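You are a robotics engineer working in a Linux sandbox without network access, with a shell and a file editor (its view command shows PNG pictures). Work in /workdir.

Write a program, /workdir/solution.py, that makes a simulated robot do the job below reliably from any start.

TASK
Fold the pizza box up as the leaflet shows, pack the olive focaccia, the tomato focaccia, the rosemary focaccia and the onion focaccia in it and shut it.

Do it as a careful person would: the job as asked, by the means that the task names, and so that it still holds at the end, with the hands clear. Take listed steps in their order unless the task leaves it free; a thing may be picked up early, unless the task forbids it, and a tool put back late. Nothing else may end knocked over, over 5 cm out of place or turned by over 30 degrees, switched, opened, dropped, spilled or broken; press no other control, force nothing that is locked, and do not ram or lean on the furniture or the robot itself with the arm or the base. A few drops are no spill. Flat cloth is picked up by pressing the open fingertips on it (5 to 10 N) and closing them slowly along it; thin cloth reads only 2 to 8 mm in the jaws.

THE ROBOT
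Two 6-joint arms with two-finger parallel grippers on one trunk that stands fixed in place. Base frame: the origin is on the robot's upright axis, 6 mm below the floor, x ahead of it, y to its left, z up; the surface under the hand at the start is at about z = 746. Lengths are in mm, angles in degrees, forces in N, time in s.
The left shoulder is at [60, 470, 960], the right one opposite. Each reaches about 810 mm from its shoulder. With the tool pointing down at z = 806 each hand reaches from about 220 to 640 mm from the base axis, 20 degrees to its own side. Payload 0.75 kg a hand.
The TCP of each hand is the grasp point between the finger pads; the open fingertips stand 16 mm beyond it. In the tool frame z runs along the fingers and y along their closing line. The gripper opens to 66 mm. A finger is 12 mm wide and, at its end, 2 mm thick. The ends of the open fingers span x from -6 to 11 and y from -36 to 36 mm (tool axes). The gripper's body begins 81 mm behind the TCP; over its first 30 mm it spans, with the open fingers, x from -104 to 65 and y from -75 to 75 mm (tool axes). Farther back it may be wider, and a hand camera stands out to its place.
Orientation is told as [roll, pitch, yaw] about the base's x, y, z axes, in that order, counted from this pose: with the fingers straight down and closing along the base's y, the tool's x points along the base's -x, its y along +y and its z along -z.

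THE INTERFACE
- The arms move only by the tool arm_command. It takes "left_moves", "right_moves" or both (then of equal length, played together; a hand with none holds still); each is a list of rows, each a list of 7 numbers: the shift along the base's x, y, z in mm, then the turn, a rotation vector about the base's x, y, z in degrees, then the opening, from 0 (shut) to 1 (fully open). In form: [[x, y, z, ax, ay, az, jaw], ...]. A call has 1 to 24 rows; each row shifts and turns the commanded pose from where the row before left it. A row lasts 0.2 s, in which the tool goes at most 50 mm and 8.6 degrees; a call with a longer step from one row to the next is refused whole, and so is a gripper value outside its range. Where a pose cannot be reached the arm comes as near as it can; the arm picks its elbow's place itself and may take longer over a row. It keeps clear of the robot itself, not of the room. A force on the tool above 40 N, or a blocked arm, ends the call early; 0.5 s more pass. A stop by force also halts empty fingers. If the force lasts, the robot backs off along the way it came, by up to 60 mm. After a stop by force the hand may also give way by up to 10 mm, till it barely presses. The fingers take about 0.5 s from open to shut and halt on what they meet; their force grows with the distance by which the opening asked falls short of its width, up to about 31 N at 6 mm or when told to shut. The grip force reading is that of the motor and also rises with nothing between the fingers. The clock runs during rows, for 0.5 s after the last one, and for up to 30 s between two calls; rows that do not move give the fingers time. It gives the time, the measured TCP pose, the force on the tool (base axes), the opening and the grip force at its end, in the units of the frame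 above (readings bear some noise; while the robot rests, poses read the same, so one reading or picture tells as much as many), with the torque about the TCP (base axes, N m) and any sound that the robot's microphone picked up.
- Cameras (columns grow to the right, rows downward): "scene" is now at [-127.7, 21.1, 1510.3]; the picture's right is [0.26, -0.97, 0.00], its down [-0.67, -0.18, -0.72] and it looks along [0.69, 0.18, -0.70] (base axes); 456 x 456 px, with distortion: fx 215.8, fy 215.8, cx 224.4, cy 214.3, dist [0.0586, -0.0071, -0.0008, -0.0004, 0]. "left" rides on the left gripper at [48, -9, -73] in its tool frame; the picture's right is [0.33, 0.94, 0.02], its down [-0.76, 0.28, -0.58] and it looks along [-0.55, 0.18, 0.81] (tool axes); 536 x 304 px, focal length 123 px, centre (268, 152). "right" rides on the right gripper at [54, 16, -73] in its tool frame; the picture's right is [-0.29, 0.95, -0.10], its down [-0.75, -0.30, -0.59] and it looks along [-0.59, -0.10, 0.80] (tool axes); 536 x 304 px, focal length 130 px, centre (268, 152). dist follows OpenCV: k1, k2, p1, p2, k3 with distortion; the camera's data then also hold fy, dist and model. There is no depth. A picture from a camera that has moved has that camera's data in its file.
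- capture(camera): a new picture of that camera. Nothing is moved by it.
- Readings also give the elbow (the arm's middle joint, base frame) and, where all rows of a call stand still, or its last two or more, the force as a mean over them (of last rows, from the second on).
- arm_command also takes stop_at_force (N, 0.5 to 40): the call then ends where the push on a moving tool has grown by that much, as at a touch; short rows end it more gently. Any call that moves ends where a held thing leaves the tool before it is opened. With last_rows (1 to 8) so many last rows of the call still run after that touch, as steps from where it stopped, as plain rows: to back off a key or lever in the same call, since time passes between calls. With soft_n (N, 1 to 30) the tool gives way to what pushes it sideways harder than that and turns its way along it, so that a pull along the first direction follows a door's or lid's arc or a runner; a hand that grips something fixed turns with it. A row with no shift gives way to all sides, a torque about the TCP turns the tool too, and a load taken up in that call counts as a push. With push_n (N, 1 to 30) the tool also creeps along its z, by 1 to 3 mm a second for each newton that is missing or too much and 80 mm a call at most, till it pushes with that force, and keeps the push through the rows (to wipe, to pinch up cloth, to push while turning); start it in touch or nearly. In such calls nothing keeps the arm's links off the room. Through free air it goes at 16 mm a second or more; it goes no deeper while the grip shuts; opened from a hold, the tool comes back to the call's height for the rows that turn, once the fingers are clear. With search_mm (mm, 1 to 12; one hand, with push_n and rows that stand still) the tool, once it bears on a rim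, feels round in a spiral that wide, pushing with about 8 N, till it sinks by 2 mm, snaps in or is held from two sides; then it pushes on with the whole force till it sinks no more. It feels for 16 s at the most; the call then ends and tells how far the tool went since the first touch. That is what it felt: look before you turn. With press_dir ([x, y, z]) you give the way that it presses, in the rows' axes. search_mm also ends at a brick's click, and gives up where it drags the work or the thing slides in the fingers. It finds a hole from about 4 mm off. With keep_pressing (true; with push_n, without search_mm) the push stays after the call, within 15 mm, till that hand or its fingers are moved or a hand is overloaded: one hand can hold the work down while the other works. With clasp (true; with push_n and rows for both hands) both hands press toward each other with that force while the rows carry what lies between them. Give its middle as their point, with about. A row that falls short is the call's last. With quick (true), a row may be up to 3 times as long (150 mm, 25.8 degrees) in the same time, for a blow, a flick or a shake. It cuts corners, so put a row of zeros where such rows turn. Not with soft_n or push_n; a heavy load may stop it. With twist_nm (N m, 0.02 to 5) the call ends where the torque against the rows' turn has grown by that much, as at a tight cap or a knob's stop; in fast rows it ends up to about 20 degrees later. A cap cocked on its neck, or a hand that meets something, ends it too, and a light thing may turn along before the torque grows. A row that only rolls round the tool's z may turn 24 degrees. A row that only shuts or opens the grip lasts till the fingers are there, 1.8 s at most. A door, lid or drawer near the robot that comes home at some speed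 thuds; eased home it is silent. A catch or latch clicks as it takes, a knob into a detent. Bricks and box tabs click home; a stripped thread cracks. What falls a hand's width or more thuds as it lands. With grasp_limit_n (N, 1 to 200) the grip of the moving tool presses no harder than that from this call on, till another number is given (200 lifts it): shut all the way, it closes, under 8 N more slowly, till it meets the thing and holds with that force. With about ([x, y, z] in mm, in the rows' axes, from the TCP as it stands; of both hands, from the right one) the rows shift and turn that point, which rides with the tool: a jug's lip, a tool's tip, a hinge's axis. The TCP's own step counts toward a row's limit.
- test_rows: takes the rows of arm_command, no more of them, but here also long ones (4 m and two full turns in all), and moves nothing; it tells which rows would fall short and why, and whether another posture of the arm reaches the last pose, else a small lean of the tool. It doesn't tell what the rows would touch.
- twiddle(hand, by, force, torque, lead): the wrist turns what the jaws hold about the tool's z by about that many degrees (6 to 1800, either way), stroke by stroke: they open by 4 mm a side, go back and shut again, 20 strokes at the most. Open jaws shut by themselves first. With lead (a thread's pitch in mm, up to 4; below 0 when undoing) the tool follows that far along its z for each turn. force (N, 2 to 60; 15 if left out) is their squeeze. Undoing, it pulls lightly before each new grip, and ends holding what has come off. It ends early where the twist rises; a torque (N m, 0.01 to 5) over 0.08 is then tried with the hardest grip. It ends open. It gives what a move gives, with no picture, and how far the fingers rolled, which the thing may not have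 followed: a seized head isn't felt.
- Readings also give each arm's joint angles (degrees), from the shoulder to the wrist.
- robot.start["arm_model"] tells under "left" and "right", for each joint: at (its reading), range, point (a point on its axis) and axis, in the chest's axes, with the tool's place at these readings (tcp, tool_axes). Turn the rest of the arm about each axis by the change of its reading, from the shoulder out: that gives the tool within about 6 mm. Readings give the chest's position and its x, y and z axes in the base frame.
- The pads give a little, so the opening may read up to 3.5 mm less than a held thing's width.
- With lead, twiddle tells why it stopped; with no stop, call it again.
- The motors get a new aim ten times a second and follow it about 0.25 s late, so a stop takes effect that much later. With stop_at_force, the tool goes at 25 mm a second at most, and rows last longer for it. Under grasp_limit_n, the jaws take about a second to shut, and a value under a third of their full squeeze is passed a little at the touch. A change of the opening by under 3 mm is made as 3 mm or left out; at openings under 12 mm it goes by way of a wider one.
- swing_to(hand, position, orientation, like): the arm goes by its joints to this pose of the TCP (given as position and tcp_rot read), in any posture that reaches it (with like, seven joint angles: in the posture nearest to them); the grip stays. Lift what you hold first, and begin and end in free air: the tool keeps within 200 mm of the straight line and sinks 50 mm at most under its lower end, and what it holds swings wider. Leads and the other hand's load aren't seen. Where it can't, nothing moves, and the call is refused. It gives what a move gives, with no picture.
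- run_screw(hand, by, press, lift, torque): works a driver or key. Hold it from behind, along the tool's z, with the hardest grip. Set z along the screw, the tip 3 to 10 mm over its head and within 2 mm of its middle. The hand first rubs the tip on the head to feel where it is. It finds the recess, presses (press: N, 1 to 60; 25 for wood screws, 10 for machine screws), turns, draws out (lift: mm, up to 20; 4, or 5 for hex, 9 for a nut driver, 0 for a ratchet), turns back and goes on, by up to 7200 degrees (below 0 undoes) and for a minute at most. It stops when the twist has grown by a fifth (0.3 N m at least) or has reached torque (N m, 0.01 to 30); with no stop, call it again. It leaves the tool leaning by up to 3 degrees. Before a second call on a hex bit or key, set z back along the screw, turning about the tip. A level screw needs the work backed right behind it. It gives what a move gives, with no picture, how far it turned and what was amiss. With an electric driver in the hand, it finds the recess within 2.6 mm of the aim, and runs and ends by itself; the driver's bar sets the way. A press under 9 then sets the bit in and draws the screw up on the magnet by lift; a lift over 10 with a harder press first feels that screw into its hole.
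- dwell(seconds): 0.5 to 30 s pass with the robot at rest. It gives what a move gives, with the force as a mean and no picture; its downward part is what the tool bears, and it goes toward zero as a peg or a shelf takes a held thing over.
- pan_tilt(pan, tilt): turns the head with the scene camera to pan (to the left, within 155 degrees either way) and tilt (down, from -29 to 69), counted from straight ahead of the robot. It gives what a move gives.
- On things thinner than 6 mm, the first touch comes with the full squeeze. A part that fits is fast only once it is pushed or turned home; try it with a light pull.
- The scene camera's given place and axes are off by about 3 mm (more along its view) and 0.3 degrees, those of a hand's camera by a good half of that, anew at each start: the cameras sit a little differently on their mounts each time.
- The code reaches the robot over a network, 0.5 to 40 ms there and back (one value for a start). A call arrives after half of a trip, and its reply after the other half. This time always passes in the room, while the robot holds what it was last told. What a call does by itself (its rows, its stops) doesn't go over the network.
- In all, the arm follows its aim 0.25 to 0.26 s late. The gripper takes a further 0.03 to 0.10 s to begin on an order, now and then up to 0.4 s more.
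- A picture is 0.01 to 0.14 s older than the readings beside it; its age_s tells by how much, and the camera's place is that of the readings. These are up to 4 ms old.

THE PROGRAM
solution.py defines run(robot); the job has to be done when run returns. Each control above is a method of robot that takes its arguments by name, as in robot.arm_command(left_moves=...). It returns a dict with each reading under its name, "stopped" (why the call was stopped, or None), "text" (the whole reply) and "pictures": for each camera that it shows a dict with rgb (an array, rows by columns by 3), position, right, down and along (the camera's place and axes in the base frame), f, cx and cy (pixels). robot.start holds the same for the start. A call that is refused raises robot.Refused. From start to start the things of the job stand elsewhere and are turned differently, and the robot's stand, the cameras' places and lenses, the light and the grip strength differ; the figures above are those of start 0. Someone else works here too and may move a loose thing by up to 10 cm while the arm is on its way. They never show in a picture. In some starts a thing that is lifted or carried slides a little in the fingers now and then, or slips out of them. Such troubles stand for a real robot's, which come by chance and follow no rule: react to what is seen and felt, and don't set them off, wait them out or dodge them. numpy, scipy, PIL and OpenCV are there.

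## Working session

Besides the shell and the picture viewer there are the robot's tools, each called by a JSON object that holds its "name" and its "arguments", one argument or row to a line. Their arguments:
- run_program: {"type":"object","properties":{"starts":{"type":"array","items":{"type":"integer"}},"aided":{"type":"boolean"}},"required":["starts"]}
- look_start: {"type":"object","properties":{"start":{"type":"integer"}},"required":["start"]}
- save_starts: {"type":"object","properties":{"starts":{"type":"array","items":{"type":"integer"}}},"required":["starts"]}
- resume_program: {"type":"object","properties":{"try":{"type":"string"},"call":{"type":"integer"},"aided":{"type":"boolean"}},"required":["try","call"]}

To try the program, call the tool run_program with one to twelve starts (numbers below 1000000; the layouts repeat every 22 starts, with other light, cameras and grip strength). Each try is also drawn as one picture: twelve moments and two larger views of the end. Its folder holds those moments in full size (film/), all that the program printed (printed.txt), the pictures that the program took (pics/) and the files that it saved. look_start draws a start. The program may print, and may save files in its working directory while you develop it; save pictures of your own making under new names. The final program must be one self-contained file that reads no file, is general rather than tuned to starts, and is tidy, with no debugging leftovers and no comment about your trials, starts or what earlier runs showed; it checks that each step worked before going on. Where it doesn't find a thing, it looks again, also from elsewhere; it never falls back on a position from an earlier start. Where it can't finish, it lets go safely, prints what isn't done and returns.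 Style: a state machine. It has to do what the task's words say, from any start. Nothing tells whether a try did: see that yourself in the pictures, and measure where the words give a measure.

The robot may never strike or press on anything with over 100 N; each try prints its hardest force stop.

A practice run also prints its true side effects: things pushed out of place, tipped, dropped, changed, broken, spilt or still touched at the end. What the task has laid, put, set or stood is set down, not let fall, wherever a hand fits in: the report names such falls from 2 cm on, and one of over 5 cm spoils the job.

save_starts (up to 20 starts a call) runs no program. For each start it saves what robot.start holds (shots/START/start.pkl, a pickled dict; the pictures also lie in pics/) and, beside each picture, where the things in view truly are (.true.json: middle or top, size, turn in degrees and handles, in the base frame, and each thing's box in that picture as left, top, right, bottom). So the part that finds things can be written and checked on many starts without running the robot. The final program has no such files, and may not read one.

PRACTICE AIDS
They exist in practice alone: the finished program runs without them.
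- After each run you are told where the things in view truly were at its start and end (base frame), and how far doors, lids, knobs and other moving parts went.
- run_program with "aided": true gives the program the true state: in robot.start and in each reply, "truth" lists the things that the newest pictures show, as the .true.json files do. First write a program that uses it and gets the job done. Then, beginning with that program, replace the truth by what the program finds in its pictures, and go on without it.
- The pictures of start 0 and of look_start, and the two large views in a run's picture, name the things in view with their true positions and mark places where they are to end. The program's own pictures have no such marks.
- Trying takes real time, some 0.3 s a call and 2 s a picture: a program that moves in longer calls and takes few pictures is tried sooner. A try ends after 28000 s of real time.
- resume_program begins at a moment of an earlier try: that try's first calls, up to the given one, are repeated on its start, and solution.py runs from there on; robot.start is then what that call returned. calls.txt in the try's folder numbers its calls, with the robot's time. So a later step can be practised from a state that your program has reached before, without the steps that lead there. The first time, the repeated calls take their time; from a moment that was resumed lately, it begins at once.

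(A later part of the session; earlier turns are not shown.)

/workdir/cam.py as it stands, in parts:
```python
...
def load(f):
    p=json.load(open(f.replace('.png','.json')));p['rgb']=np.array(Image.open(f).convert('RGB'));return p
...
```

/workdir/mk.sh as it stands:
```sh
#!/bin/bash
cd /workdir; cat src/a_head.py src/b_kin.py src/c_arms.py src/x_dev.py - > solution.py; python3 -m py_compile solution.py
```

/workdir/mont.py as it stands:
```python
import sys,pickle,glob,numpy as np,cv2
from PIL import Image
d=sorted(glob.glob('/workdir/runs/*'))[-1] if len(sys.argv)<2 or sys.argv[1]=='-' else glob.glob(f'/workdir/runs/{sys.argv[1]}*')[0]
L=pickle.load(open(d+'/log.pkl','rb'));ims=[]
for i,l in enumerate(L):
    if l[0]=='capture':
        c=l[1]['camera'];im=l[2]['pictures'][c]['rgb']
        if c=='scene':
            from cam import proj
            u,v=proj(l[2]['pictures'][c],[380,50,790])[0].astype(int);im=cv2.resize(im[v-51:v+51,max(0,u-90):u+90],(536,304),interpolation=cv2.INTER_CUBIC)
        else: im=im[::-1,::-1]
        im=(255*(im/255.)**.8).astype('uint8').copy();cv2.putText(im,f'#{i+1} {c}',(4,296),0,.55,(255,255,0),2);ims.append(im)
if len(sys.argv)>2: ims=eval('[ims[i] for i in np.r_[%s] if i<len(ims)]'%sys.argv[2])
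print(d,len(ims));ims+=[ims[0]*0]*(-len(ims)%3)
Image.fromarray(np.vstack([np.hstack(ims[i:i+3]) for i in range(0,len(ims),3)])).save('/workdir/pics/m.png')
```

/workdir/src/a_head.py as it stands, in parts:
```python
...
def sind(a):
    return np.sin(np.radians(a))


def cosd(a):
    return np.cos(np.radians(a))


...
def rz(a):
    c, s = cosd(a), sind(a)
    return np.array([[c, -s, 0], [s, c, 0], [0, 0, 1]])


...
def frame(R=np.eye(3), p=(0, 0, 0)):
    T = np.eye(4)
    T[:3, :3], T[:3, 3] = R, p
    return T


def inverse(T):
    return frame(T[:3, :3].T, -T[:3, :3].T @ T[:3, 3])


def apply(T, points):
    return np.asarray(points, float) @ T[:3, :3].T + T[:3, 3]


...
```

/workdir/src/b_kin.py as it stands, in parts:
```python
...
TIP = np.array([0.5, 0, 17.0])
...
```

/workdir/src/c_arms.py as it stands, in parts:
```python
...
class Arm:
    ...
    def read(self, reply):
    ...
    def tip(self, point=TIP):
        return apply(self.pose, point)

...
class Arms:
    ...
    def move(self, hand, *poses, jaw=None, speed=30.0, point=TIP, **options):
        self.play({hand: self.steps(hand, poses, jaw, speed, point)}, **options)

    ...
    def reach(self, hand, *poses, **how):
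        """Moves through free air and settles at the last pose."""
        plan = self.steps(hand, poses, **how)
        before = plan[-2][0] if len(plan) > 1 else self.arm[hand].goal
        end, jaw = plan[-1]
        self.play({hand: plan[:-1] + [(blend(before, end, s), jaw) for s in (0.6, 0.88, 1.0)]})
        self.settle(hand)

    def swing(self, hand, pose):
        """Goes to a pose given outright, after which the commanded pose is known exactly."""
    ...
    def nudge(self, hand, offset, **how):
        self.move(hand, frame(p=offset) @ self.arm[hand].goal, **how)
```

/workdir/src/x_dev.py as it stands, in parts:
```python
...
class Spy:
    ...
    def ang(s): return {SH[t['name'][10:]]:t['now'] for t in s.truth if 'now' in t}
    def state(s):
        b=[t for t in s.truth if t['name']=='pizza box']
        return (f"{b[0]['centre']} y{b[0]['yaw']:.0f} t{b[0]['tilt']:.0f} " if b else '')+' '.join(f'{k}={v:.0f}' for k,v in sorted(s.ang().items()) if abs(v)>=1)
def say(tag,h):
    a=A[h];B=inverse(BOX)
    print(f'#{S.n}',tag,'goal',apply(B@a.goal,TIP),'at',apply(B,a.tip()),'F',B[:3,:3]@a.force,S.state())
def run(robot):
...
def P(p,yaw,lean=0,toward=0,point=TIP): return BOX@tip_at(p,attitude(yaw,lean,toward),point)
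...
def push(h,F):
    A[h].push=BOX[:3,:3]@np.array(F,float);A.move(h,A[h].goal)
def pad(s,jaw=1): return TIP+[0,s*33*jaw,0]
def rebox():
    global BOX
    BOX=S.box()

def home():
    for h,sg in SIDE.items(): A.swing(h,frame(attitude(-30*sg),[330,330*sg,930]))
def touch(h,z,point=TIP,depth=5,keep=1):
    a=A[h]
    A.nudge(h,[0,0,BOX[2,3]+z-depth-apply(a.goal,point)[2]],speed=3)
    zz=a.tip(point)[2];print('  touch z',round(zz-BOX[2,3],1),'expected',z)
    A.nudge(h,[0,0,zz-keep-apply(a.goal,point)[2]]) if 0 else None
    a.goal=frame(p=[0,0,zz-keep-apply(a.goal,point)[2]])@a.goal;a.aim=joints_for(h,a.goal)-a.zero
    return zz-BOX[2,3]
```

View /workdir/start0/pics/000_scene.png

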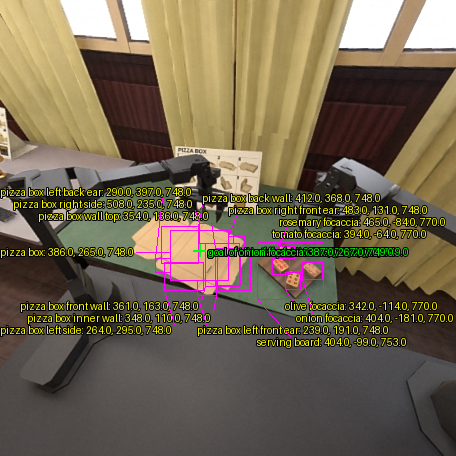

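```bash
cd /workdir && sed -n '/^def trial/,$p' solution.py; ls pics runs; cat cam.py; cat fit0.py | head -80
```

```text
def trial():
    home()
    A.reach('left',P([0,50,60],-70,30,-70),P([0,50,10],-70,30,-70),jaw=0)
    touch('left',1.5)
    push('left',[0,0,-18]);say('hold','left');rebox()
    for lean,F in ((30,3),(45,3),(58,3),(58,6)):
        rebox();o=(0,lean,90,pad(-1));A['right'].push*=0
        A.reach('right',P([0,-192,60],*o),P([0,-192,8],*o))
        z=touch('right',0,pad(-1),3)
        A.move('right',P([0,-182,z-2.],*o),speed=2)
        push('right',[0,F,-1]);say('pushed','right');S.capture(camera='right')
        A.move('right',P([0,-179,z-2.],*o),speed=2);say('more','right')
        for dz in (3,8):
            A.move('right',P([0,-179,z+dz],*o),speed=1);say('up','right')
        S.capture(camera='right')
        A['right'].push*=0;A.nudge('right',[0,-20,0]);print(S.state())
pics:
a.png
m.png

runs:
003_start0
004_start0
005_start20
006_start20
007_start20
008_start20
009_start20
010_start20
011_start20
012_start20
import numpy as np, cv2, pickle, json, glob
def ray(p,uv):
    uv=np.asarray(uv,float).reshape(-1,2)
    K=np.array([[p['f'],0,p['cx']],[0,p.get('fy',p['f']),p['cy']],[0,0,1]])
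    d=np.array(p.get('dist',np.zeros(5)),float)
    n=cv2.undistortPoints(uv.reshape(-1,1,2),K,d).reshape(-1,2)
    A=np.array([p['right'],p['down'],p['along']])
    return np.c_[n,np.ones(len(n))]@A
def hit(p,uv,z):
    r=ray(p,uv);o=np.array(p['position'])
    return o+r*((z-o[2])/r[:,2])[:,None]
def proj(p,X):
    X=np.asarray(X,float).reshape(-1,3)
    A=np.array([p['right'],p['down'],p['along']])
    c=(X-np.array(p['position']))@A.T
    x=c[:,0]/c[:,2];y=c[:,1]/c[:,2]
    k1,k2,p1,p2,k3=p.get('dist',np.zeros(5))
    r2=x*x+y*y;g=1+k1*r2+k2*r2*r2+k3*r2**3
    xd=x*g+2*p1*x*y+p2*(r2+2*x*x);yd=y*g+p1*(r2+2*y*y)+2*p2*x*y
    return np.c_[p['f']*xd+p['cx'],p.get('fy',p['f'])*yd+p['cy']]
def start(s): return pickle.load(open(f'/workdir/shots/{s}/start.pkl','rb'))
def truth(s):
    T={}
    for f in glob.glob(f'/workdir/shots/{s}/pics/*.true.json'):
        for t in json.load(open(f))['things']: T[t['name']]=t
    return T
from PIL import Image
def load(f):
    p=json.load(open(f.replace('.png','.json')));p['rgb']=np.array(Image.open(f).convert('RGB'));return p
def tri(obs):
    A=np.zeros((3,3));b=np.zeros(3)
    for p,uv in obs:
        r=ray(p,uv)[0];r/=np.linalg.norm(r);M=np.eye(3)-np.outer(r,r);A+=M;b+=M@np.array(p['position'])
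    return np.linalg.solve(A,b)
from cam import *
from lib0 import rpy2R,R2rpy,rv,Rot
from scipy.optimize import least_squares
from scipy.ndimage import map_coordinates,gaussian_filter
np.set_printoptions(precision=1,suppress=True,linewidth=200)
HALF=[(79,322.5),(95,282.5),(98,274),(135,264),(135,176),(124,156),(103,136),(103.5,132),(137,132),(147,122),(147,78),(149.8,78),(149.8,-78),(147,-78),(147,-127),(137,-137),(103.5,-137),(100,-136),(99,-182),(72,-182),(72,-185),(38,-185),(38,-182)]
def samples(HALF,step=4):
    P=np.array(HALF+[(-x,y) for x,y in HALF[::-1]],float);out=[];nn=[];ids=[]
    for i in range(len(P)):
        a,b=P[i],P[(i+1)%len(P)];L=np.linalg.norm(b-a)
        if L<8: continue
        k=int(L/step);t=(b-a)/L
        for s in np.linspace(3,L-3,k): out.append(a+t*s);nn.append([-t[1],t[0]]);ids.append(i)
    return np.c_[out,np.zeros(len(out))],np.c_[nn,np.zeros(len(nn))],np.array(ids)
def moved(p,x,c):
    R=rv(x[3:]);q=dict(p);q['position']=c+R@(np.array(p['position'])-c)+x[:3]
    for k in('right','down','along'): q[k]=R@np.array(p[k])
    return q
def fit(p,tcp,X,N):
    im=p['rgb'].astype(float);F=gaussian_filter((im[...,0]-im[...,1])/(im[...,0]+im[...,1]+20),0.6);Rr=gaussian_filter(im[...,0],0.6);G=im[...,1]
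    x=np.zeros(6)
    for w in (22,16,10,6,4,3,3):
        q=moved(p,x,tcp);uv=proj(q,X);tg=proj(q,X+np.cross([0,0,1],N)*.5)-uv;n=np.c_[-tg[:,1],tg[:,0]];n/=np.linalg.norm(n,axis=1)[:,None]
        n*=np.sign(((proj(q,X+N*.5)-uv)*n).sum(1))[:,None]
        ok=(uv[:,0]>3)&(uv[:,0]<im.shape[1]-4)&(uv[:,1]>3)&(uv[:,1]<im.shape[0]-4)&((X-q['position'])@q['along']>20)
        s=np.arange(-w-3,w+3.01,.25);pp=uv[:,None]+n[:,None]*s[None,:,None]
        g=lambda I:map_coordinates(I,[pp[...,1],pp[...,0]],order=1,mode='nearest')
        f=g(F);r=g(Rr);gg=g(G)
        d=(r[:,10:-14]-r[:,14:-10]);good=(f[:,2:-22]>0.02)&(f[:,22:-2]<-0.04)&(gg[:,22:-2]>50)
        d=d*good;j=d.argmax(1);ok&=d.max(1)>8
        tgt=uv+n*s[12:-12][j][:,None]
        if ok.sum()<20: return None
        res=lambda x:np.r_[((proj(moved(p,x,tcp),X[ok])-tgt[ok])*n[ok]).sum(1),x*0.02]
        sol=least_squares(res,x,loss='cauchy',f_scale=w/5);x=sol.x
    return x,ok,tgt,np.median(abs(sol.fun))
if __name__=='__main__':
    L=pickle.load(open('runs/005_start20/log.pkl','rb'));c,y=pickle.load(open('true_poses.pkl','rb'))[20];c=c+[0,0,1.2];Rb=rv([0,0,np.degrees(y)])
    X,N,ids=samples(HALF);X=X@Rb.T+c;N=N@Rb.T
    U,V=np.meshgrid(np.arange(160,-160,-1/3),np.arange(335,-195,-1/3),indexing='ij');W=np.c_[U.ravel(),V.ravel(),0*U.ravel()]@Rb.T+c
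    best=np.zeros(U.shape);mos=np.zeros(U.shape+(3,),np.uint8);E=[]
    for l in L:
        if l[0]!='cap' : continue
        h=l[1];p=l[2]['pictures'][h];tcp=np.array(l[3][h+'_position']) if h!='scene' else c
        r=fit(p,tcp,X,N)
        if r is None: continue
        x,ok,tgt,e=r;print(h,tcp,l[3].get(h+'_joint angles'),x,ok.sum(),round(e,2))
        if h=='scene': continue
        q=moved(p,x,tcp);Q=(hit(q,tgt[ok],c[2])-c)@Rb;dist=np.linalg.norm(X[ok]-q['position'],axis=1);E.append(Q[dist<260])
    E=np.vstack(E);im=np.full((170*4,530*4,3),255,np.uint8)
    for v in range(-190,340,10): cv2.line(im,((335-v)*4,0),((335-v)*4,680),(150,150,255) if v%50==0 else (225,225,225))
    for u in range(0,170,10): cv2.line(im,(0,(160-u)*4),(2120,(160-u)*4),(150,150,255) if u%50==0 else (225,225,225))
    cv2.polylines(im,[np.int32([((335-v)*4,(160-u)*4) for u,v in HALF])],False,(0,200,0))
    for u,v,_ in E: cv2.circle(im,(int((335-v)*4),int((160-abs(u))*4)),1,(255,0,0) if u>0 else (0,0,0),-1)
    Image.fromarray(im).save('pics/m.png')
```

```bash
cd /workdir && ls shots/20 shots/20/pics; python3 -c "
import json,glob
d=json.load(open(glob.glob('shots/20/pics/*scene.true.json')[0]))
for t in (d if isinstance(d,list) else d.get('things',d)): print(t)
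" | cut -c1-420
```

```text
shots/20:
pics
start.pkl

shots/20/pics:
000_left.json
000_left.png
000_left.true.json
000_right.json
000_right.png
000_right.true.json
000_scene.json
000_scene.png
000_scene.true.json
{'name': 'pizza box', 'centre': [388.0, 48.0, 737.0], 'size': [203.0, 163.0, 3.0], 'yaw': -1.0, 'tilt': 0, 'foot_top_z': [735.0, 738.0], 'box': [179, 229, 220, 271]}
{'name': 'olive focaccia', 'centre': [294.0, -323.0, 758.0], 'size': [54.0, 41.0, 21.0], 'yaw': -96.0, 'tilt': 0, 'foot_top_z': [748.0, 769.0], 'box': [282, 251, 297, 261]}
{'name': 'pizza box inside', 'top': [388.0, 49.0, 738.0], 'size': [176.0, 126.0], 'yaw': -1.0}
{'name': 'tomato focaccia', 'centre': [346.0, -236.0, 758.0], 'size': [54.0, 41.0, 21.0], 'yaw': -102.0, 'tilt': 0, 'foot_top_z': [748.0, 769.0], 'box': [259, 242, 272, 253]}
{'name': 'rosemary focaccia', 'centre': [368.0, -342.0, 758.0], 'size': [54.0, 41.0, 21.0], 'yaw': 90.0, 'tilt': 0, 'foot_top_z': [748.0, 769.0], 'box': [281, 236, 296, 246]}
{'name': 'onion focaccia', 'centre': [452.0, -270.0, 758.0], 'size': [54.0, 41.0, 21.0], 'yaw': -172.0, 'tilt': 0, 'foot_top_z': [748.0, 769.0], 'box': [261, 222, 274, 234]}
{'name': 'pizza box front wall', 'centre': [386.0, -58.0, 737.0], 'moves': 'turns', 'axis': [-1.0, 0.02, 0.0], 'pivot': [386.0, -34.0, 737.0], 'now': -0.0, 'shut_open': [90.0, 0.0], 'box': [216, 228, 232, 268]}
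{'name': 'pizza box wall top', 'centre': [385.0, -86.0, 737.0], 'moves': 'turns', 'axis': [-1.0, 0.02, 0.0], 'pivot': [385.0, -82.0, 737.0], 'now': -0.0, 'shut_open': [90.0, 0.0], 'box': [227, 229, 233, 266]}
{'name': 'pizza box left side', 'centre': [262.0, 50.0, 737.0], 'moves': 'turns', 'axis': [0.02, 1.0, 0.0], 'pivot': [286.0, 50.0, 737.0], 'now': 0.0, 'shut_open': [90.0, 0.0], 'box': [179, 268, 220, 282]}
{'name': 'pizza box left front ear', 'centre': [260.0, -57.0, 737.0], 'handles': [[269.0, -80.0, 737.0]], 'moves': 'turns', 'axis': [-1.0, 0.02, 0.0], 'pivot': [260.0, -28.0, 737.0], 'now': -0.0, 'shut_open': [90.0, 0.0], 'box': [219, 267, 234, 278]}
{'name': 'pizza box inner wall', 'centre': [385.0, -112.0, 737.0], 'handles': [[384.0, -128.0, 737.0]], 'moves': 'turns', 'axis': [-1.0, 0.02, 0.0], 'pivot': [385.0, -89.0, 737.0], 'now': -0.0, 'shut_open': [90.0, 0.0], 'box': [229, 228, 244, 266]}
{'name': 'pizza box back wall', 'centre': [390.0, 153.0, 737.0], 'moves': 'turns', 'axis': [1.0, -0.02, 0.0], 'pivot': [389.0, 129.0, 737.0], 'now': -0.0, 'shut_open': [90.0, 0.0], 'box': [167, 232, 182, 272]}
{'name': 'pizza box right side', 'centre': [513.0, 45.0, 737.0], 'moves': 'turns', 'axis': [-0.02, -1.0, 0.0], 'pivot': [489.0, 46.0, 737.0], 'now': 0.0, 'shut_open': [90.0, 0.0], 'box': [182, 221, 216, 232]}
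{'name': 'pizza box right front ear', 'centre': [511.0, -62.0, 737.0], 'handles': [[506.0, -85.0, 737.0]], 'moves': 'turns', 'axis': [-1.0, 0.02, 0.0], 'pivot': [512.0, -33.0, 737.0], 'now': -0.0, 'shut_open': [90.0, 0.0], 'box': [215, 221, 229, 229]}
{'name': 'serving board', 'centre': [365.0, -292.0, 742.0], 'size': [195.0, 198.0, 13.0], 'yaw': -119.0, 'tilt': 0, 'foot_top_z': [735.0, 748.0], 'box': [248, 222, 303, 272]}
{'name': 'pizza box left back ear', 'centre': [264.0, 155.0, 737.0], 'handles': [[274.0, 176.0, 737.0]], 'moves': 'turns', 'axis': [1.0, -0.02, 0.0], 'pivot': [263.0, 128.0, 737.0], 'now': 0.0, 'shut_open': [90.0, 0.0], 'box': [166, 272, 180, 282]}
```

```bash
cd /workdir && ./mk.sh <<'E'
def trial():
    global BOX
    home();S.capture(camera='scene');rebox()
    o=(-90,15,-70)
    A.reach('left',P([0,50,60],*o),P([0,50,10],*o),jaw=1)
    o=(-70,15,-70)
    A.reach('left',P([0,50,10],*o))
    touch('left',1.5)
    push('left',[0,0,-5]);say('hold','left');rebox()
    G=frame(rz(0),[385,200,BOX[2,3]])
    A.move('left',G@inverse(BOX)@A['left'].goal,speed=10);rebox();say('dragged','left')
    A.move('left',G@inverse(BOX)@A['left'].goal,speed=10);rebox();say('dragged','left')
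    A['left'].push*=0;A.nudge('left',[0,0,60]);rebox()
    A.reach('left',P([100,60,100],-90))
    o=(65,40,65)
    A.reach('right',P([0,-20,60],*o),P([0,-20,10],*o),jaw=1)
    touch('right',1.5);push('right',[0,0,-20]);say('hold','right')
    S.capture(camera='right');S.capture(camera='left');S.capture(camera='scene');S.dwell(seconds=.5);print(S.n,S.ang())
E
```

```text
(no output)
```

{"name": "run_program", "arguments": {
  "starts": [20],
  "aided": true
}}

```text
start 20: the program ran to its end; ended at 32 s after 23 calls; force stops 0; side effects: focaccia box is still touched; picture: runs/013_start20/film.png
truly, at the start (base frame, mm): pizza box middle [388.0, 48.0, 737.0], turned -1.0 degrees; olive focaccia middle [294.0, -323.0, 758.0], turned -96.0 degrees; pizza box inside top [388.0, 49.0, 738.0], turned -1.0 degrees; tomato focaccia middle [346.0, -236.0, 758.0], turned -102.0 degrees; rosemary focaccia middle [368.0, -342.0, 758.0], turned 90.0 degrees; onion focaccia middle [452.0, -270.0, 758.0], turned -172.0 degrees; pizza box front wall middle [386.0, -58.0, 737.0], turned to -0.0 degrees (shut 90.0, open 0.0); pizza box wall top middle [385.0, -86.0, 737.0], turned to -0.0 degrees (shut 90.0, open 0.0); pizza box left side middle [262.0, 50.0, 737.0], turned to 0.0 degrees (shut 90.0, open 0.0); pizza box left front ear middle [260.0, -57.0, 737.0], turned to -0.0 degrees (shut 90.0, open 0.0); pizza box inner wall middle [385.0, -112.0, 737.0], turned to -0.0 degrees (shut 90.0, open 0.0); pizza box back wall middle [390.0, 153.0, 737.0], turned to -0.0 degrees (shut 90.0, open 0.0); pizza box right side middle [513.0, 45.0, 737.0], turned to 0.0 degrees (shut 90.0, open 0.0); pizza box right front ear middle [511.0, -62.0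, 737.0], turned to -0.0 degrees (shut 90.0, open 0.0); serving board middle [365.0, -292.0, 742.0], turned -119.0 degrees; pizza box left back ear middle [264.0, 155.0, 737.0], turned to 0.0 degrees (shut 90.0, open 0.0)
truly, at the end (base frame, mm): pizza box middle [372.0, 181.0, 737.0], turned -10.0 degrees; olive focaccia middle [294.0, -323.0, 758.0], turned -96.0 degrees; pizza box inside top [372.0, 183.0, 738.0], turned -10.0 degrees; tomato focaccia middle [346.0, -236.0, 758.0], turned -102.0 degrees; rosemary focaccia middle [368.0, -342.0, 758.0], turned 90.0 degrees; onion focaccia middle [452.0, -270.0, 758.0], turned -172.0 degrees; pizza box front wall middle [353.0, 77.0, 737.0], turned to 0.0 degrees (shut 90.0, open 0.0); pizza box wall top middle [348.0, 50.0, 737.0], turned to 0.0 degrees (shut 90.0, open 0.0); pizza box left side middle [248.0, 204.0, 737.0], turned to 0.0 degrees (shut 90.0, open 0.0); pizza box inner wall middle [343.0, 24.0, 737.0], turned to 0.0 degrees (shut 90.0, open 0.0); pizza box right side middle [495.0, 159.0, 737.0], turned to 0.0 degrees (shut 90.0, open 0.0); pizza box right back ear middle [514.0, 263.0, 737.0], turned to 0.0 degrees (shut 90.0, open 0.0); pizza box back wall middle [391.0, 286.0, 737.0], turned to 0.0 degrees (shut 90.0, open 0.0); pizza box left front ear middle [229.0, 98.0, 737.0], turned to 0.0 degrees (shut 90.0, open 0.0); pizza box right front ear middle [476.0, 54.0, 737.0], turned to 0.0 degrees (shut 90.0, open 0.0); pizza box left back ear middle [267.0, 307.0, 737.0], turned to 0.0 degrees (shut 90.0, open 0.0)
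truly, parts that move: pizza box front wall turns from 90 (shut) to 0 (open) degrees: -0 at the start, -0 to -0 on the way, 0 at the end; pizza box wall top turns from 90 (shut) to 0 (open) degrees: -0 at the start, -0 to -0 on the way, 0 at the end; pizza box left side turns from 90 (shut) to 0 (open) degrees: 0 at the start, 0 to 0 on the way, 0 at the end; pizza box left front ear turns from 90 (shut) to 0 (open) degrees: -0 at the start, -0 to -0 on the way, 0 at the end; pizza box inner wall turns from 90 (shut) to 0 (open) degrees: -0 at the start, -0 to -0 on the way, 0 at the end; pizza box back wall turns from 90 (shut) to 0 (open) degrees: -0 at the start, -0 to -0 on the way, 0 at the end; pizza box right side turns from 90 (shut) to 0 (open) degrees: 0 at the start, 0 to 0 on the way, 0 at the end; pizza box right front ear turns from 90 (shut) to 0 (open) degrees: -0 at the start, -0 to -0 on the way, 0 at the end
  touch z 1.1 expected 1.5
#9 hold goal [ 0.  50.   0.1] at [ 1.2 47.5  1.1] F [-3.4  3.7 11.6] [388.0, 46.0, 737.0] y-1 t0 
#10 dragged goal [-5.7 98.8  0.1] at [-7.4 97.   0.8] F [ 2.7 -1.7  1.4] [376.0, 153.0, 737.0] y-8 t0 
#11 dragged goal [-13.  121.2   0.1] at [-14.7 118.3   0.9] F [ 2.5 -1.9  1.3] [371.0, 177.0, 737.0] y-10 t0 
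  touch z 11.2 expected 1.5
#19 hold goal [ -0.  -20.   10.2] at [  2.5 -15.4  11.1] F [ 2.1  4.8 21.1] [372.0, 182.0, 737.0] y-10 t0 
23 {'F': 0.0, 'T': 0.0, 'LS': 0.0, 'I': 0.0, 'RS': 0.0, 'rbe': 0.0, 'B': 0.0, 'lfe': 0.0, 'rfe': 0.0, 'lbe': 0.0}
```

```bash
cd /workdir && python3 mont.py && ./mk.sh <<'E'
def trial():
    global BOX
    h='left';A.swing(h,A[h].reading)
    for lean,F,top in ((10,4,40),(10,4,90),(10,4,120)):
        rebox();o=(-90,lean,180,pad(1));A[h].push*=0
        A.reach(h,P([158,40,60],*o),P([158,40,8],*o))
        z=touch(h,0,pad(1),3)
        A.move(h,P([150,40,z-2.],*o),speed=2)
        push(h,[-F,0,-1]);say('pushed',h);S.capture(camera=h)
        for th in range(10,top+1,10):
            L=48.3 if th<=40 else max(36,48.3-(th-40)*.3)
            A[h].push=BOX[:3,:3]@np.array([-F*max(0,min(1,(70-th)/40)),0,0])
            A.move(h,P([101.5+L*cosd(th)+1.5*sind(th),40,z+L*sind(th)],*o),speed=3);say(f'th{th}',h)
            if th in(20,top): S.capture(camera=h)
        A[h].push*=0;A.move(h,P([160,40,50],*o),speed=8);print(S.state());S.dwell(seconds=5);print(S.state());S.capture(camera=h)
E
```

```text
/workdir/runs/013_start20 4
```

View /workdir/pics/m.png

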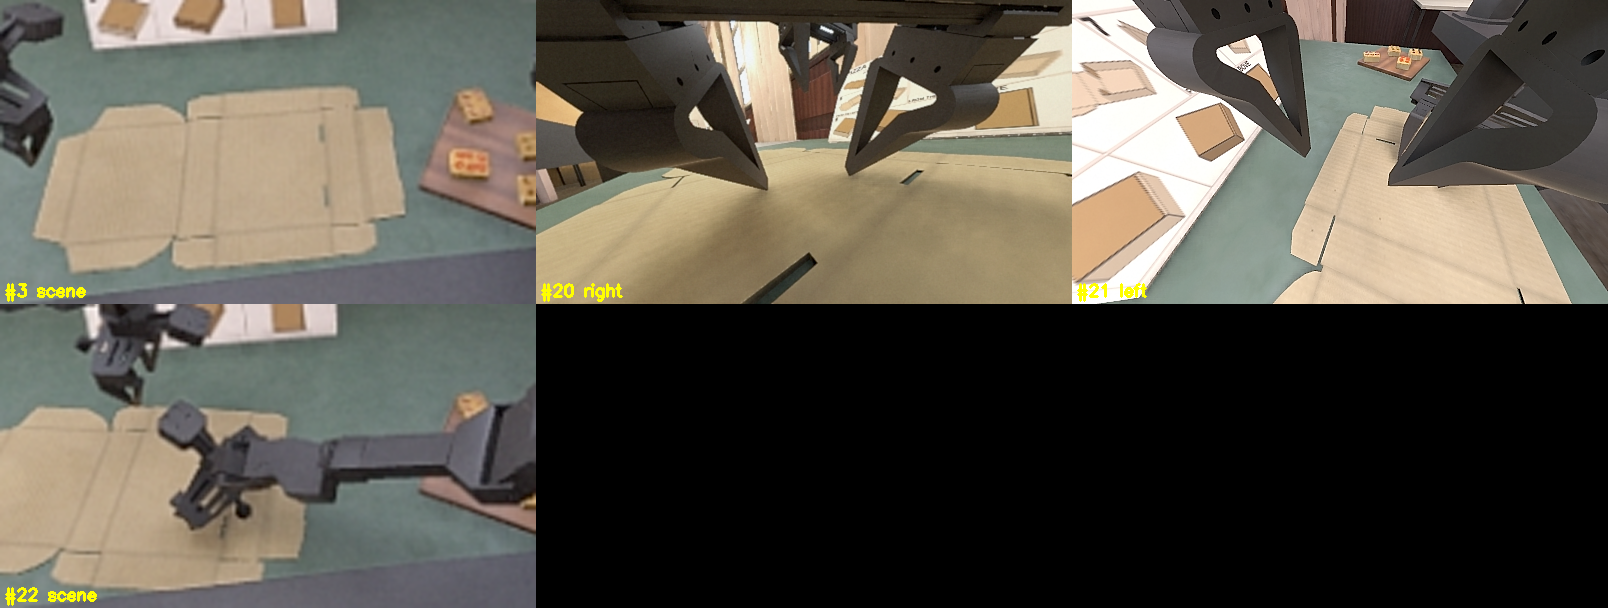

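{"name": "resume_program", "arguments": {
  "try": "013_start20",
  "call": 23,
  "aided": true
}}

```text
start 20: the program ran to its end; ended at 102 s after 61 calls; force stops 0; side effects: focaccia box is still touched; picture: runs/014_start20/film.png
truly, at the start (base frame, mm): pizza box middle [388.0, 48.0, 737.0], turned -1.0 degrees; olive focaccia middle [294.0, -323.0, 758.0], turned -96.0 degrees; pizza box inside top [388.0, 49.0, 738.0], turned -1.0 degrees; tomato focaccia middle [346.0, -236.0, 758.0], turned -102.0 degrees; rosemary focaccia middle [368.0, -342.0, 758.0], turned 90.0 degrees; onion focaccia middle [452.0, -270.0, 758.0], turned -172.0 degrees; pizza box front wall middle [386.0, -58.0, 737.0], turned to -0.0 degrees (shut 90.0, open 0.0); pizza box wall top middle [385.0, -86.0, 737.0], turned to -0.0 degrees (shut 90.0, open 0.0); pizza box left side middle [262.0, 50.0, 737.0], turned to 0.0 degrees (shut 90.0, open 0.0); pizza box left front ear middle [260.0, -57.0, 737.0], turned to -0.0 degrees (shut 90.0, open 0.0); pizza box inner wall middle [385.0, -112.0, 737.0], turned to -0.0 degrees (shut 90.0, open 0.0); pizza box back wall middle [390.0, 153.0, 737.0], turned to -0.0 degrees (shut 90.0, open 0.0); pizza box right side middle [513.0, 45.0, 737.0], turned to 0.0 degrees (shut 90.0, open 0.0); pizza box right front ear middle [511.0, -62.0, 737.0], turned to -0.0 degrees (shut 90.0, open 0.0); serving board middle [365.0, -292.0, 742.0], turned -119.0 degrees; pizza box left back ear middle [264.0, 155.0, 737.0], turned to 0.0 degrees (shut 90.0, open 0.0)
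truly, at the end (base frame, mm): pizza box middle [371.0, 181.0, 737.0], turned -10.0 degrees; olive focaccia middle [294.0, -323.0, 758.0], turned -96.0 degrees; pizza box inside top [371.0, 183.0, 738.0], turned -10.0 degrees; tomato focaccia middle [346.0, -236.0, 758.0], turned -102.0 degrees; rosemary focaccia middle [368.0, -342.0, 758.0], turned 90.0 degrees; onion focaccia middle [452.0, -270.0, 758.0], turned -172.0 degrees; pizza box front wall middle [352.0, 77.0, 737.0], turned to 0.0 degrees (shut 90.0, open 0.0); pizza box right side middle [495.0, 159.0, 737.0], turned to 0.4 degrees (shut 90.0, open 0.0); pizza box right back ear middle [513.0, 263.0, 737.0], turned to 0.0 degrees (shut 90.0, open 0.0); pizza box wall top middle [348.0, 50.0, 737.0], turned to -0.0 degrees (shut 90.0, open 0.0); pizza box left side middle [247.0, 203.0, 737.0], turned to 0.0 degrees (shut 90.0, open 0.0); pizza box inner wall middle [343.0, 23.0, 737.0], turned to -0.0 degrees (shut 90.0, open 0.0); pizza box back wall middle [389.0, 285.0, 737.0], turned to 0.0 degrees (shut 90.0, open 0.0); pizza box left front ear middle [228.0, 97.0, 737.0], turned to 0.0 degrees (shut 90.0, open 0.0); pizza box right front ear middle [476.0, 53.0, 737.0], turned to 0.0 degrees (shut 90.0, open 0.0); pizza box left back ear middle [266.0, 306.0, 737.0], turned to 0.0 degrees (shut 90.0, open 0.0)
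truly, parts that move: pizza box front wall turns from 90 (shut) to 0 (open) degrees: -0 at the start, -0 to -0 on the way, 0 at the end; pizza box wall top turns from 90 (shut) to 0 (open) degrees: -0 at the start, -0 to -0 on the way, -0 at the end; pizza box left side turns from 90 (shut) to 0 (open) degrees: 0 at the start, 0 to 0 on the way, 0 at the end; pizza box left front ear turns from 90 (shut) to 0 (open) degrees: -0 at the start, -0 to -0 on the way, 0 at the end; pizza box inner wall turns from 90 (shut) to 0 (open) degrees: -0 at the start, -0 to -0 on the way, -0 at the end; pizza box back wall turns from 90 (shut) to 0 (open) degrees: -0 at the start, -0 to -0 on the way, 0 at the end; pizza box right side turns from 90 (shut) to 0 (open) degrees: 0 at the start, 0 to 6.4 on the way, 0.4 at the end; pizza box right front ear turns from 90 (shut) to 0 (open) degrees: -0 at the start, -0 to -0 on the way, 0 at the end
 [114.   40.8   0.8] F [ 7.3  0.4 -1.9] [371.0, 181.0, 737.0] y-10 t0 
#25 th10 goal [116.8  40.   13.4] at [107.   35.5   9.8] F [ 4.2 -1.5 -1.7] [371.0, 181.0, 737.0] y-10 t0 
#26 th20 goal [114.9  40.   21.6] at [103.4  33.5  16.6] F [ 4.  -1.8 -2.3] [371.0, 181.0, 737.0] y-10 t0 
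#28 th30 goal [111.6  40.   29.2] at [100.9  34.6  23.5] F [ 4.3 -1.4 -1.9] [371.0, 181.0, 737.0] y-10 t0 
#29 th40 goal [107.   40.   36.1] at [98.2 35.6 32.2] F [ 5.3 -1.8 -2.2] [371.0, 181.0, 737.0] y-10 t0 
#30 th50 goal [99.3 40.  39.8] at [92.9 36.7 37.2] F [ 5.7 -1.9 -1.5] [371.0, 181.0, 737.0] y-10 t0 
#31 th60 goal [91.5 40.  41.7] at [87.8 38.3 40. ] F [ 5.  -2.3 -1.2] [371.0, 181.0, 737.0] y-10 t0 
#32 th70 goal [83.9 40.  42. ] at [82.1 41.  41.2] F [ 5.6 -1.4 -1.7] [371.0, 181.0, 737.0] y-10 t0 
#33 th80 goal [76.8 40.  40.8] at [75.1 41.4 40.7] F [ 3.1 -0.8 -0.2] [371.0, 181.0, 737.0] y-10 t0 
#34 th90 goal [70.5 40.  41.1] at [68.6 41.  39.5] F [ 4.5 -1.9 -2. ] [371.0, 181.0, 737.0] y-10 t0 
[371.0, 181.0, 737.0] y-10 t0 
[371.0, 181.0, 737.0] y-10 t0 
  touch z -2.4 expected 0
#43 pushed goal [117.5  40.    1.3] at [113.9  38.9   0.9] F [ 6.7 -0.8  0.9] [371.0, 181.0, 737.0] y-10 t0 
#45 th10 goal [116.8  40.   11.7] at [113.7  38.8   6.7] F [ 9.9 -1.2 -3.9] [371.0, 181.0, 737.0] y-10 t0 RS=6
#46 th20 goal [114.9  40.   19.8] at [105.7  33.6  15.3] F [ 4.8 -1.8 -1.2] [371.0, 181.0, 737.0] y-10 t0 
#48 th30 goal [111.6  40.   27.5] at [101.9  34.7  22.1] F [ 4.5 -2.4 -1.4] [371.0, 181.0, 737.0] y-10 t0 
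#49 th40 goal [107.   40.   34.4] at [99.2 35.6 30. ] F [ 5.5 -2.6 -1.5] [371.0, 181.0, 737.0] y-10 t0 
#50 th50 goal [99.3 40.  38. ] at [94.7 37.6 35.8] F [ 4.8 -1.8 -1.1] [371.0, 181.0, 737.0] y-10 t0 
#51 th60 goal [91.5 40.  39.9] at [89.6 39.7 37.1] F [ 4.8 -2.  -1.8] [371.0, 181.0, 737.0] y-10 t0 
#52 th70 goal [83.9 40.  40.2] at [82.9 41.1 38.1] F [ 5.1 -2.3 -1.4] [371.0, 181.0, 737.0] y-10 t0 
#53 th80 goal [76.8 40.  39.1] at [75.9 40.7 37.6] F [ 4.2 -2.5 -1.6] [371.0, 181.0, 737.0] y-10 t0 
#54 th90 goal [70.5 40.  39.3] at [70.  41.9 37.1] F [ 4.5 -1.5 -1.5] [371.0, 181.0, 737.0] y-10 t0 
#55 th100 goal [64.2 40.  38.8] at [63.6 41.9 38.3] F [ 4.6 -0.8 -1.6] [371.0, 181.0, 737.0] y-10 t0 
#56 th110 goal [58.1 40.  37.1] at [56.7 41.2 35.7] F [ 3.7 -1.2 -1.3] [371.0, 181.0, 737.0] y-10 t0 
#57 th120 goal [52.3 40.  34.5] at [50.2 41.7 33.6] F [ 3.8 -0.8 -1.5] [371.0, 181.0, 737.0] y-10 t0 
[371.0, 181.0, 737.0] y-10 t0 
[371.0, 181.0, 737.0] y-10 t0
```

```bash
cd /workdir && python3 mont.py - 0:6 && head -8 runs/014*/printed.txt
```

```text
/workdir/runs/014_start20 6
  touch z -4.8 expected 0
#7 pushed goal [117.5  40.   -1. ] at [114.2  40.1   0.6] F [ 8.  -0.2  0.3] [372.0, 181.0, 737.0] y-10 t0 
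#9 th10 goal [116.8  40.    9.4] at [113.   40.2   5.8] F [ 9.1 -1.2 -2.9] [371.0, 181.0, 737.0] y-10 t0 RS=6
#10 th20 goal [114.9  40.   17.5] at [104.3  34.1  12.6] F [ 5.  -0.5 -1.4] [371.0, 181.0, 737.0] y-10 t0 
#12 th30 goal [111.6  40.   25.1] at [101.2  35.6  21.3] F [ 5.8 -2.6 -1.5] [371.0, 181.0, 737.0] y-10 t0 
#13 th40 goal [107.  40.  32.] at [99.  36.2 29.4] F [ 5.4 -2.8 -0.8] [371.0, 181.0, 737.0] y-10 t0 
[371.0, 181.0, 737.0] y-10 t0 
[371.0, 181.0, 737.0] y-10 t0 
```

View /workdir/pics/m.png

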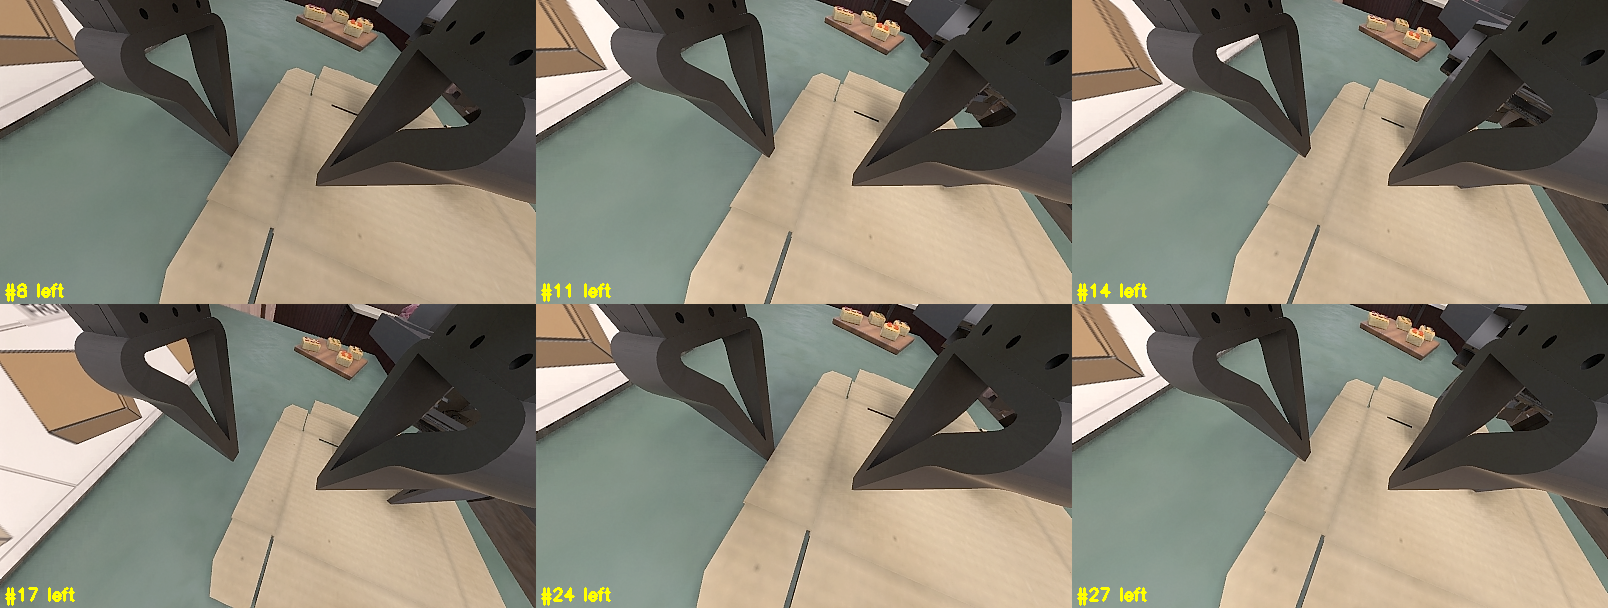

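```bash
cd /workdir && ./mk.sh <<'E'
def trial():
    global BOX
    h='left';A.swing(h,A[h].reading)
    for lean,F,sp in ((10,4,10),(10,7,5),(22,5,5),(22,8,5),(0,9,5)):
        rebox();o=(-90,lean,180,pad(1));A[h].push*=0
        try: A.reach(h,P([158,50,40],*o),P([158,50,8],*o))
        except Trouble as e: print(e);continue
        z=touch(h,0,pad(1),3)
        A.move(h,P([150,50,z-2.],*o),speed=2)
        push(h,[-F,0,-1]);say(f'pushed {lean} {F}',h)
        A.move(h,*[P([101.5+48.3*cosd(th)+1.5*sind(th),50,z+48.3*sind(th)],*o) for th in (10,20,30,40)],speed=sp);say('40',h);S.capture(camera=h)
        ok=S.ang()['RS']>20
        A[h].push*=0
        if ok: break
    else: return
    A.move(h,P([135,50,22],*o),speed=4);say('down',h)
    for x,zz in((135,22),(120,25),(110,28),(103,30),(95,30),(87,28),(80,24)):
        A.move(h,P([x,50,z+zz],*o),speed=5);a=S.ang()['RS'];f=A[h].force
        A.move(h,P([150,50,12],*o),speed=8);b=S.ang()['RS'];S.dwell(seconds=5);print(x,zz,'held',a,'free',b,S.ang()['RS'],f)
    S.capture(camera=h);S.dwell(seconds=30);print(S.state())
E
```

```text
(no output)
```

{"name": "resume_program", "arguments": {
  "try": "013_start20",
  "call": 23,
  "aided": true
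}}

```text
start 20: the program ran to its end; ended at 74 s after 37 calls; force stops 0; side effects: focaccia box is still touched; picture: runs/015_start20/film.png
truly, at the start (base frame, mm): pizza box middle [388.0, 48.0, 737.0], turned -1.0 degrees; olive focaccia middle [294.0, -323.0, 758.0], turned -96.0 degrees; pizza box inside top [388.0, 49.0, 738.0], turned -1.0 degrees; tomato focaccia middle [346.0, -236.0, 758.0], turned -102.0 degrees; rosemary focaccia middle [368.0, -342.0, 758.0], turned 90.0 degrees; onion focaccia middle [452.0, -270.0, 758.0], turned -172.0 degrees; pizza box front wall middle [386.0, -58.0, 737.0], turned to -0.0 degrees (shut 90.0, open 0.0); pizza box wall top middle [385.0, -86.0, 737.0], turned to -0.0 degrees (shut 90.0, open 0.0); pizza box left side middle [262.0, 50.0, 737.0], turned to 0.0 degrees (shut 90.0, open 0.0); pizza box left front ear middle [260.0, -57.0, 737.0], turned to -0.0 degrees (shut 90.0, open 0.0); pizza box inner wall middle [385.0, -112.0, 737.0], turned to -0.0 degrees (shut 90.0, open 0.0); pizza box back wall middle [390.0, 153.0, 737.0], turned to -0.0 degrees (shut 90.0, open 0.0); pizza box right side middle [513.0, 45.0, 737.0], turned to 0.0 degrees (shut 90.0, open 0.0); pizza box right front ear middle [511.0, -62.0, 737.0], turned to -0.0 degrees (shut 90.0, open 0.0); serving board middle [365.0, -292.0, 742.0], turned -119.0 degrees; pizza box left back ear middle [264.0, 155.0, 737.0], turned to 0.0 degrees (shut 90.0, open 0.0)
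truly, at the end (base frame, mm): pizza box middle [368.0, 182.0, 737.0], turned -9.0 degrees; olive focaccia middle [294.0, -323.0, 758.0], turned -96.0 degrees; pizza box inside top [368.0, 183.0, 738.0], turned -9.0 degrees; tomato focaccia middle [346.0, -236.0, 758.0], turned -102.0 degrees; rosemary focaccia middle [368.0, -342.0, 758.0], turned 90.0 degrees; onion focaccia middle [452.0, -270.0, 758.0], turned -172.0 degrees; pizza box right side middle [492.0, 161.0, 737.0], turned to -0.0 degrees (shut 90.0, open 0.0); pizza box front wall middle [351.0, 77.0, 737.0], turned to 0.0 degrees (shut 90.0, open 0.0); pizza box right back ear middle [509.0, 265.0, 737.0], turned to 0.0 degrees (shut 90.0, open 0.0); pizza box wall top middle [347.0, 50.0, 737.0], turned to -0.0 degrees (shut 90.0, open 0.0); pizza box back wall middle [385.0, 286.0, 737.0], turned to 0.0 degrees (shut 90.0, open 0.0); pizza box left side middle [244.0, 202.0, 737.0], turned to 0.0 degrees (shut 90.0, open 0.0); pizza box inner wall middle [342.0, 24.0, 737.0], turned to -0.0 degrees (shut 90.0, open 0.0); pizza box left front ear middle [227.0, 96.0, 737.0], turned to 0.0 degrees (shut 90.0, open 0.0); pizza box right front ear middle [475.0, 55.0, 737.0], turned to 0.0 degrees (shut 90.0, open 0.0); pizza box right lid wing middle [516.0, 370.0, 737.0], turned to 0.0 degrees (shut 90.0, open 0.0)
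truly, parts that move: pizza box front wall turns from 90 (shut) to 0 (open) degrees: -0 at the start, -0 to -0 on the way, 0 at the end; pizza box wall top turns from 90 (shut) to 0 (open) degrees: -0 at the start, -0 to -0 on the way, -0 at the end; pizza box left side turns from 90 (shut) to 0 (open) degrees: 0 at the start, 0 to 0 on the way, 0 at the end; pizza box left front ear turns from 90 (shut) to 0 (open) degrees: -0 at the start, -0 to -0 on the way, 0 at the end; pizza box inner wall turns from 90 (shut) to 0 (open) degrees: -0 at the start, -0 to -0 on the way, -0 at the end; pizza box back wall turns from 90 (shut) to 0 (open) degrees: -0 at the start, -0 to -0 on the way, 0 at the end; pizza box right side turns from 90 (shut) to 0 (open) degrees: 0 at the start, 0 to 0.5 on the way, -0 at the end; pizza box right front ear turns from 90 (shut) to 0 (open) degrees: -0 at the start, -0 to -0 on the way, 0 at the end
  touch z -3.2 expected 0
#7 pushed 10 4 goal [117.5  50.    0.5] at [114.1  48.7   0.8] F [ 7.4  0.  -0.7] [372.0, 181.0, 737.0] y-10 t0 
#8 40 goal [107.   50.   33.5] at [98.4 43.2 29. ] F [ 5.5 -1.1 -1.5] [371.0, 181.0, 737.0] y-10 t0 
  touch z 0.1 expected 0
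#14 pushed 10 7 goal [117.5  50.    3.8] at [113.8  49.6   1.5] F [11.6 -1.1 -2.5] [371.0, 181.0, 737.0] y-10 t0 
#15 40 goal [107.   50.   36.9] at [93.5 40.  30.2] F [ 4.8 -1.6 -1.5] [369.0, 181.0, 737.0] y-10 t0 
  touch z -4.1 expected 0
#20 pushed 22 5 goal [119.4  50.    6.3] at [115.7  46.4   8.3] F [ 0.5  2.1 -1.2] [369.0, 181.0, 737.0] y-10 t0 
#21 40 goal [108.9  50.   39.3] at [99.2 41.8 33.8] F [ 6.3 -1.5 -2.3] [369.0, 181.0, 737.0] y-10 t0 
  touch z -2.9 expected 0
#27 pushed 22 8 goal [119.4  50.    7.4] at [115.9  46.7   8. ] F [11.2 -0.5  1.9] [369.0, 181.0, 737.0] y-10 t0 
#28 40 goal [108.9  50.   40.5] at [93.8 35.6 32.7] F [ 5.6 -1.9 -1.5] [368.0, 182.0, 737.0] y-9 t0 
  touch z -2.7 expected 0
#35 pushed 0 9 goal [117.   50.   -4.7] at [109.8  46.5  -2. ] F [4.7 1.2 4.2] [368.0, 182.0, 737.0] y-9 t0 
#36 40 goal [106.5  50.   28.3] at [86.1 42.6 18.4] F [ 3.8 -1.2 -2.1] [368.0, 182.0, 737.0] y-9 t0
```

```bash
cd /workdir && python3 - <<'E'
s=open('src/x_dev.py').read()
s=s.replace("def say(tag,h):","def say(tag,h,pt=TIP):").replace("apply(B@a.goal,TIP),'at',apply(B,a.tip())","apply(B@a.goal,pt),'at',apply(B,a.tip(pt))").replace("{k}={v:.0f}' for k,v in sorted(s.ang().items()) if abs(v)>=1","{k}={v:.1f}' for k,v in sorted(s.ang().items()) if abs(v)>=.3")
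open('src/x_dev.py','w').write(s)
E
./mk.sh <<'E'
def trial():
    global BOX
    h='left';A.swing(h,A[h].reading)
    for lean,F in ((10,4),(10,7),(22,6)):
        rebox();o=(-90,lean,180,pad(1));A[h].push*=0
        A.reach(h,P([156,50,40],*o),P([156,50,6],*o))
        z=touch(h,0,pad(1),9)
        A.move(h,P([148,50,z-1.5],*o),speed=2)
        push(h,[-F,0,-1]);say(f'pushed {lean} {F}',h,pad(1))
        for dz in (0,1.5,3,4.5,6,8,10,12,15,18,22,26,30):
            A.move(h,P([99.7+np.sqrt(48.3**2-dz**2),50,z+dz],*o),speed=1);say(dz,h,pad(1))
            if dz>7 and S.ang()['RS']<1: break
        ok=S.ang()['RS']>20
        A[h].push*=0
        if ok: break
    else: return
    A.move(h,P([135,50,22],*o),speed=4);say('down',h)
    for x,zz in((135,22),(120,25),(110,28),(103,30),(95,30),(87,28),(80,24)):
        A.move(h,P([x,50,z+zz],*o),speed=5);a=S.ang()['RS'];f=A[h].force
        A.move(h,P([150,50,12],*o),speed=8);b=S.ang()['RS'];S.dwell(seconds=5);print(x,zz,'held',a,'free',b,S.ang()['RS'],f)
    S.capture(camera=h);S.dwell(seconds=30);print(S.state())
E
```

```text
(no output)
```

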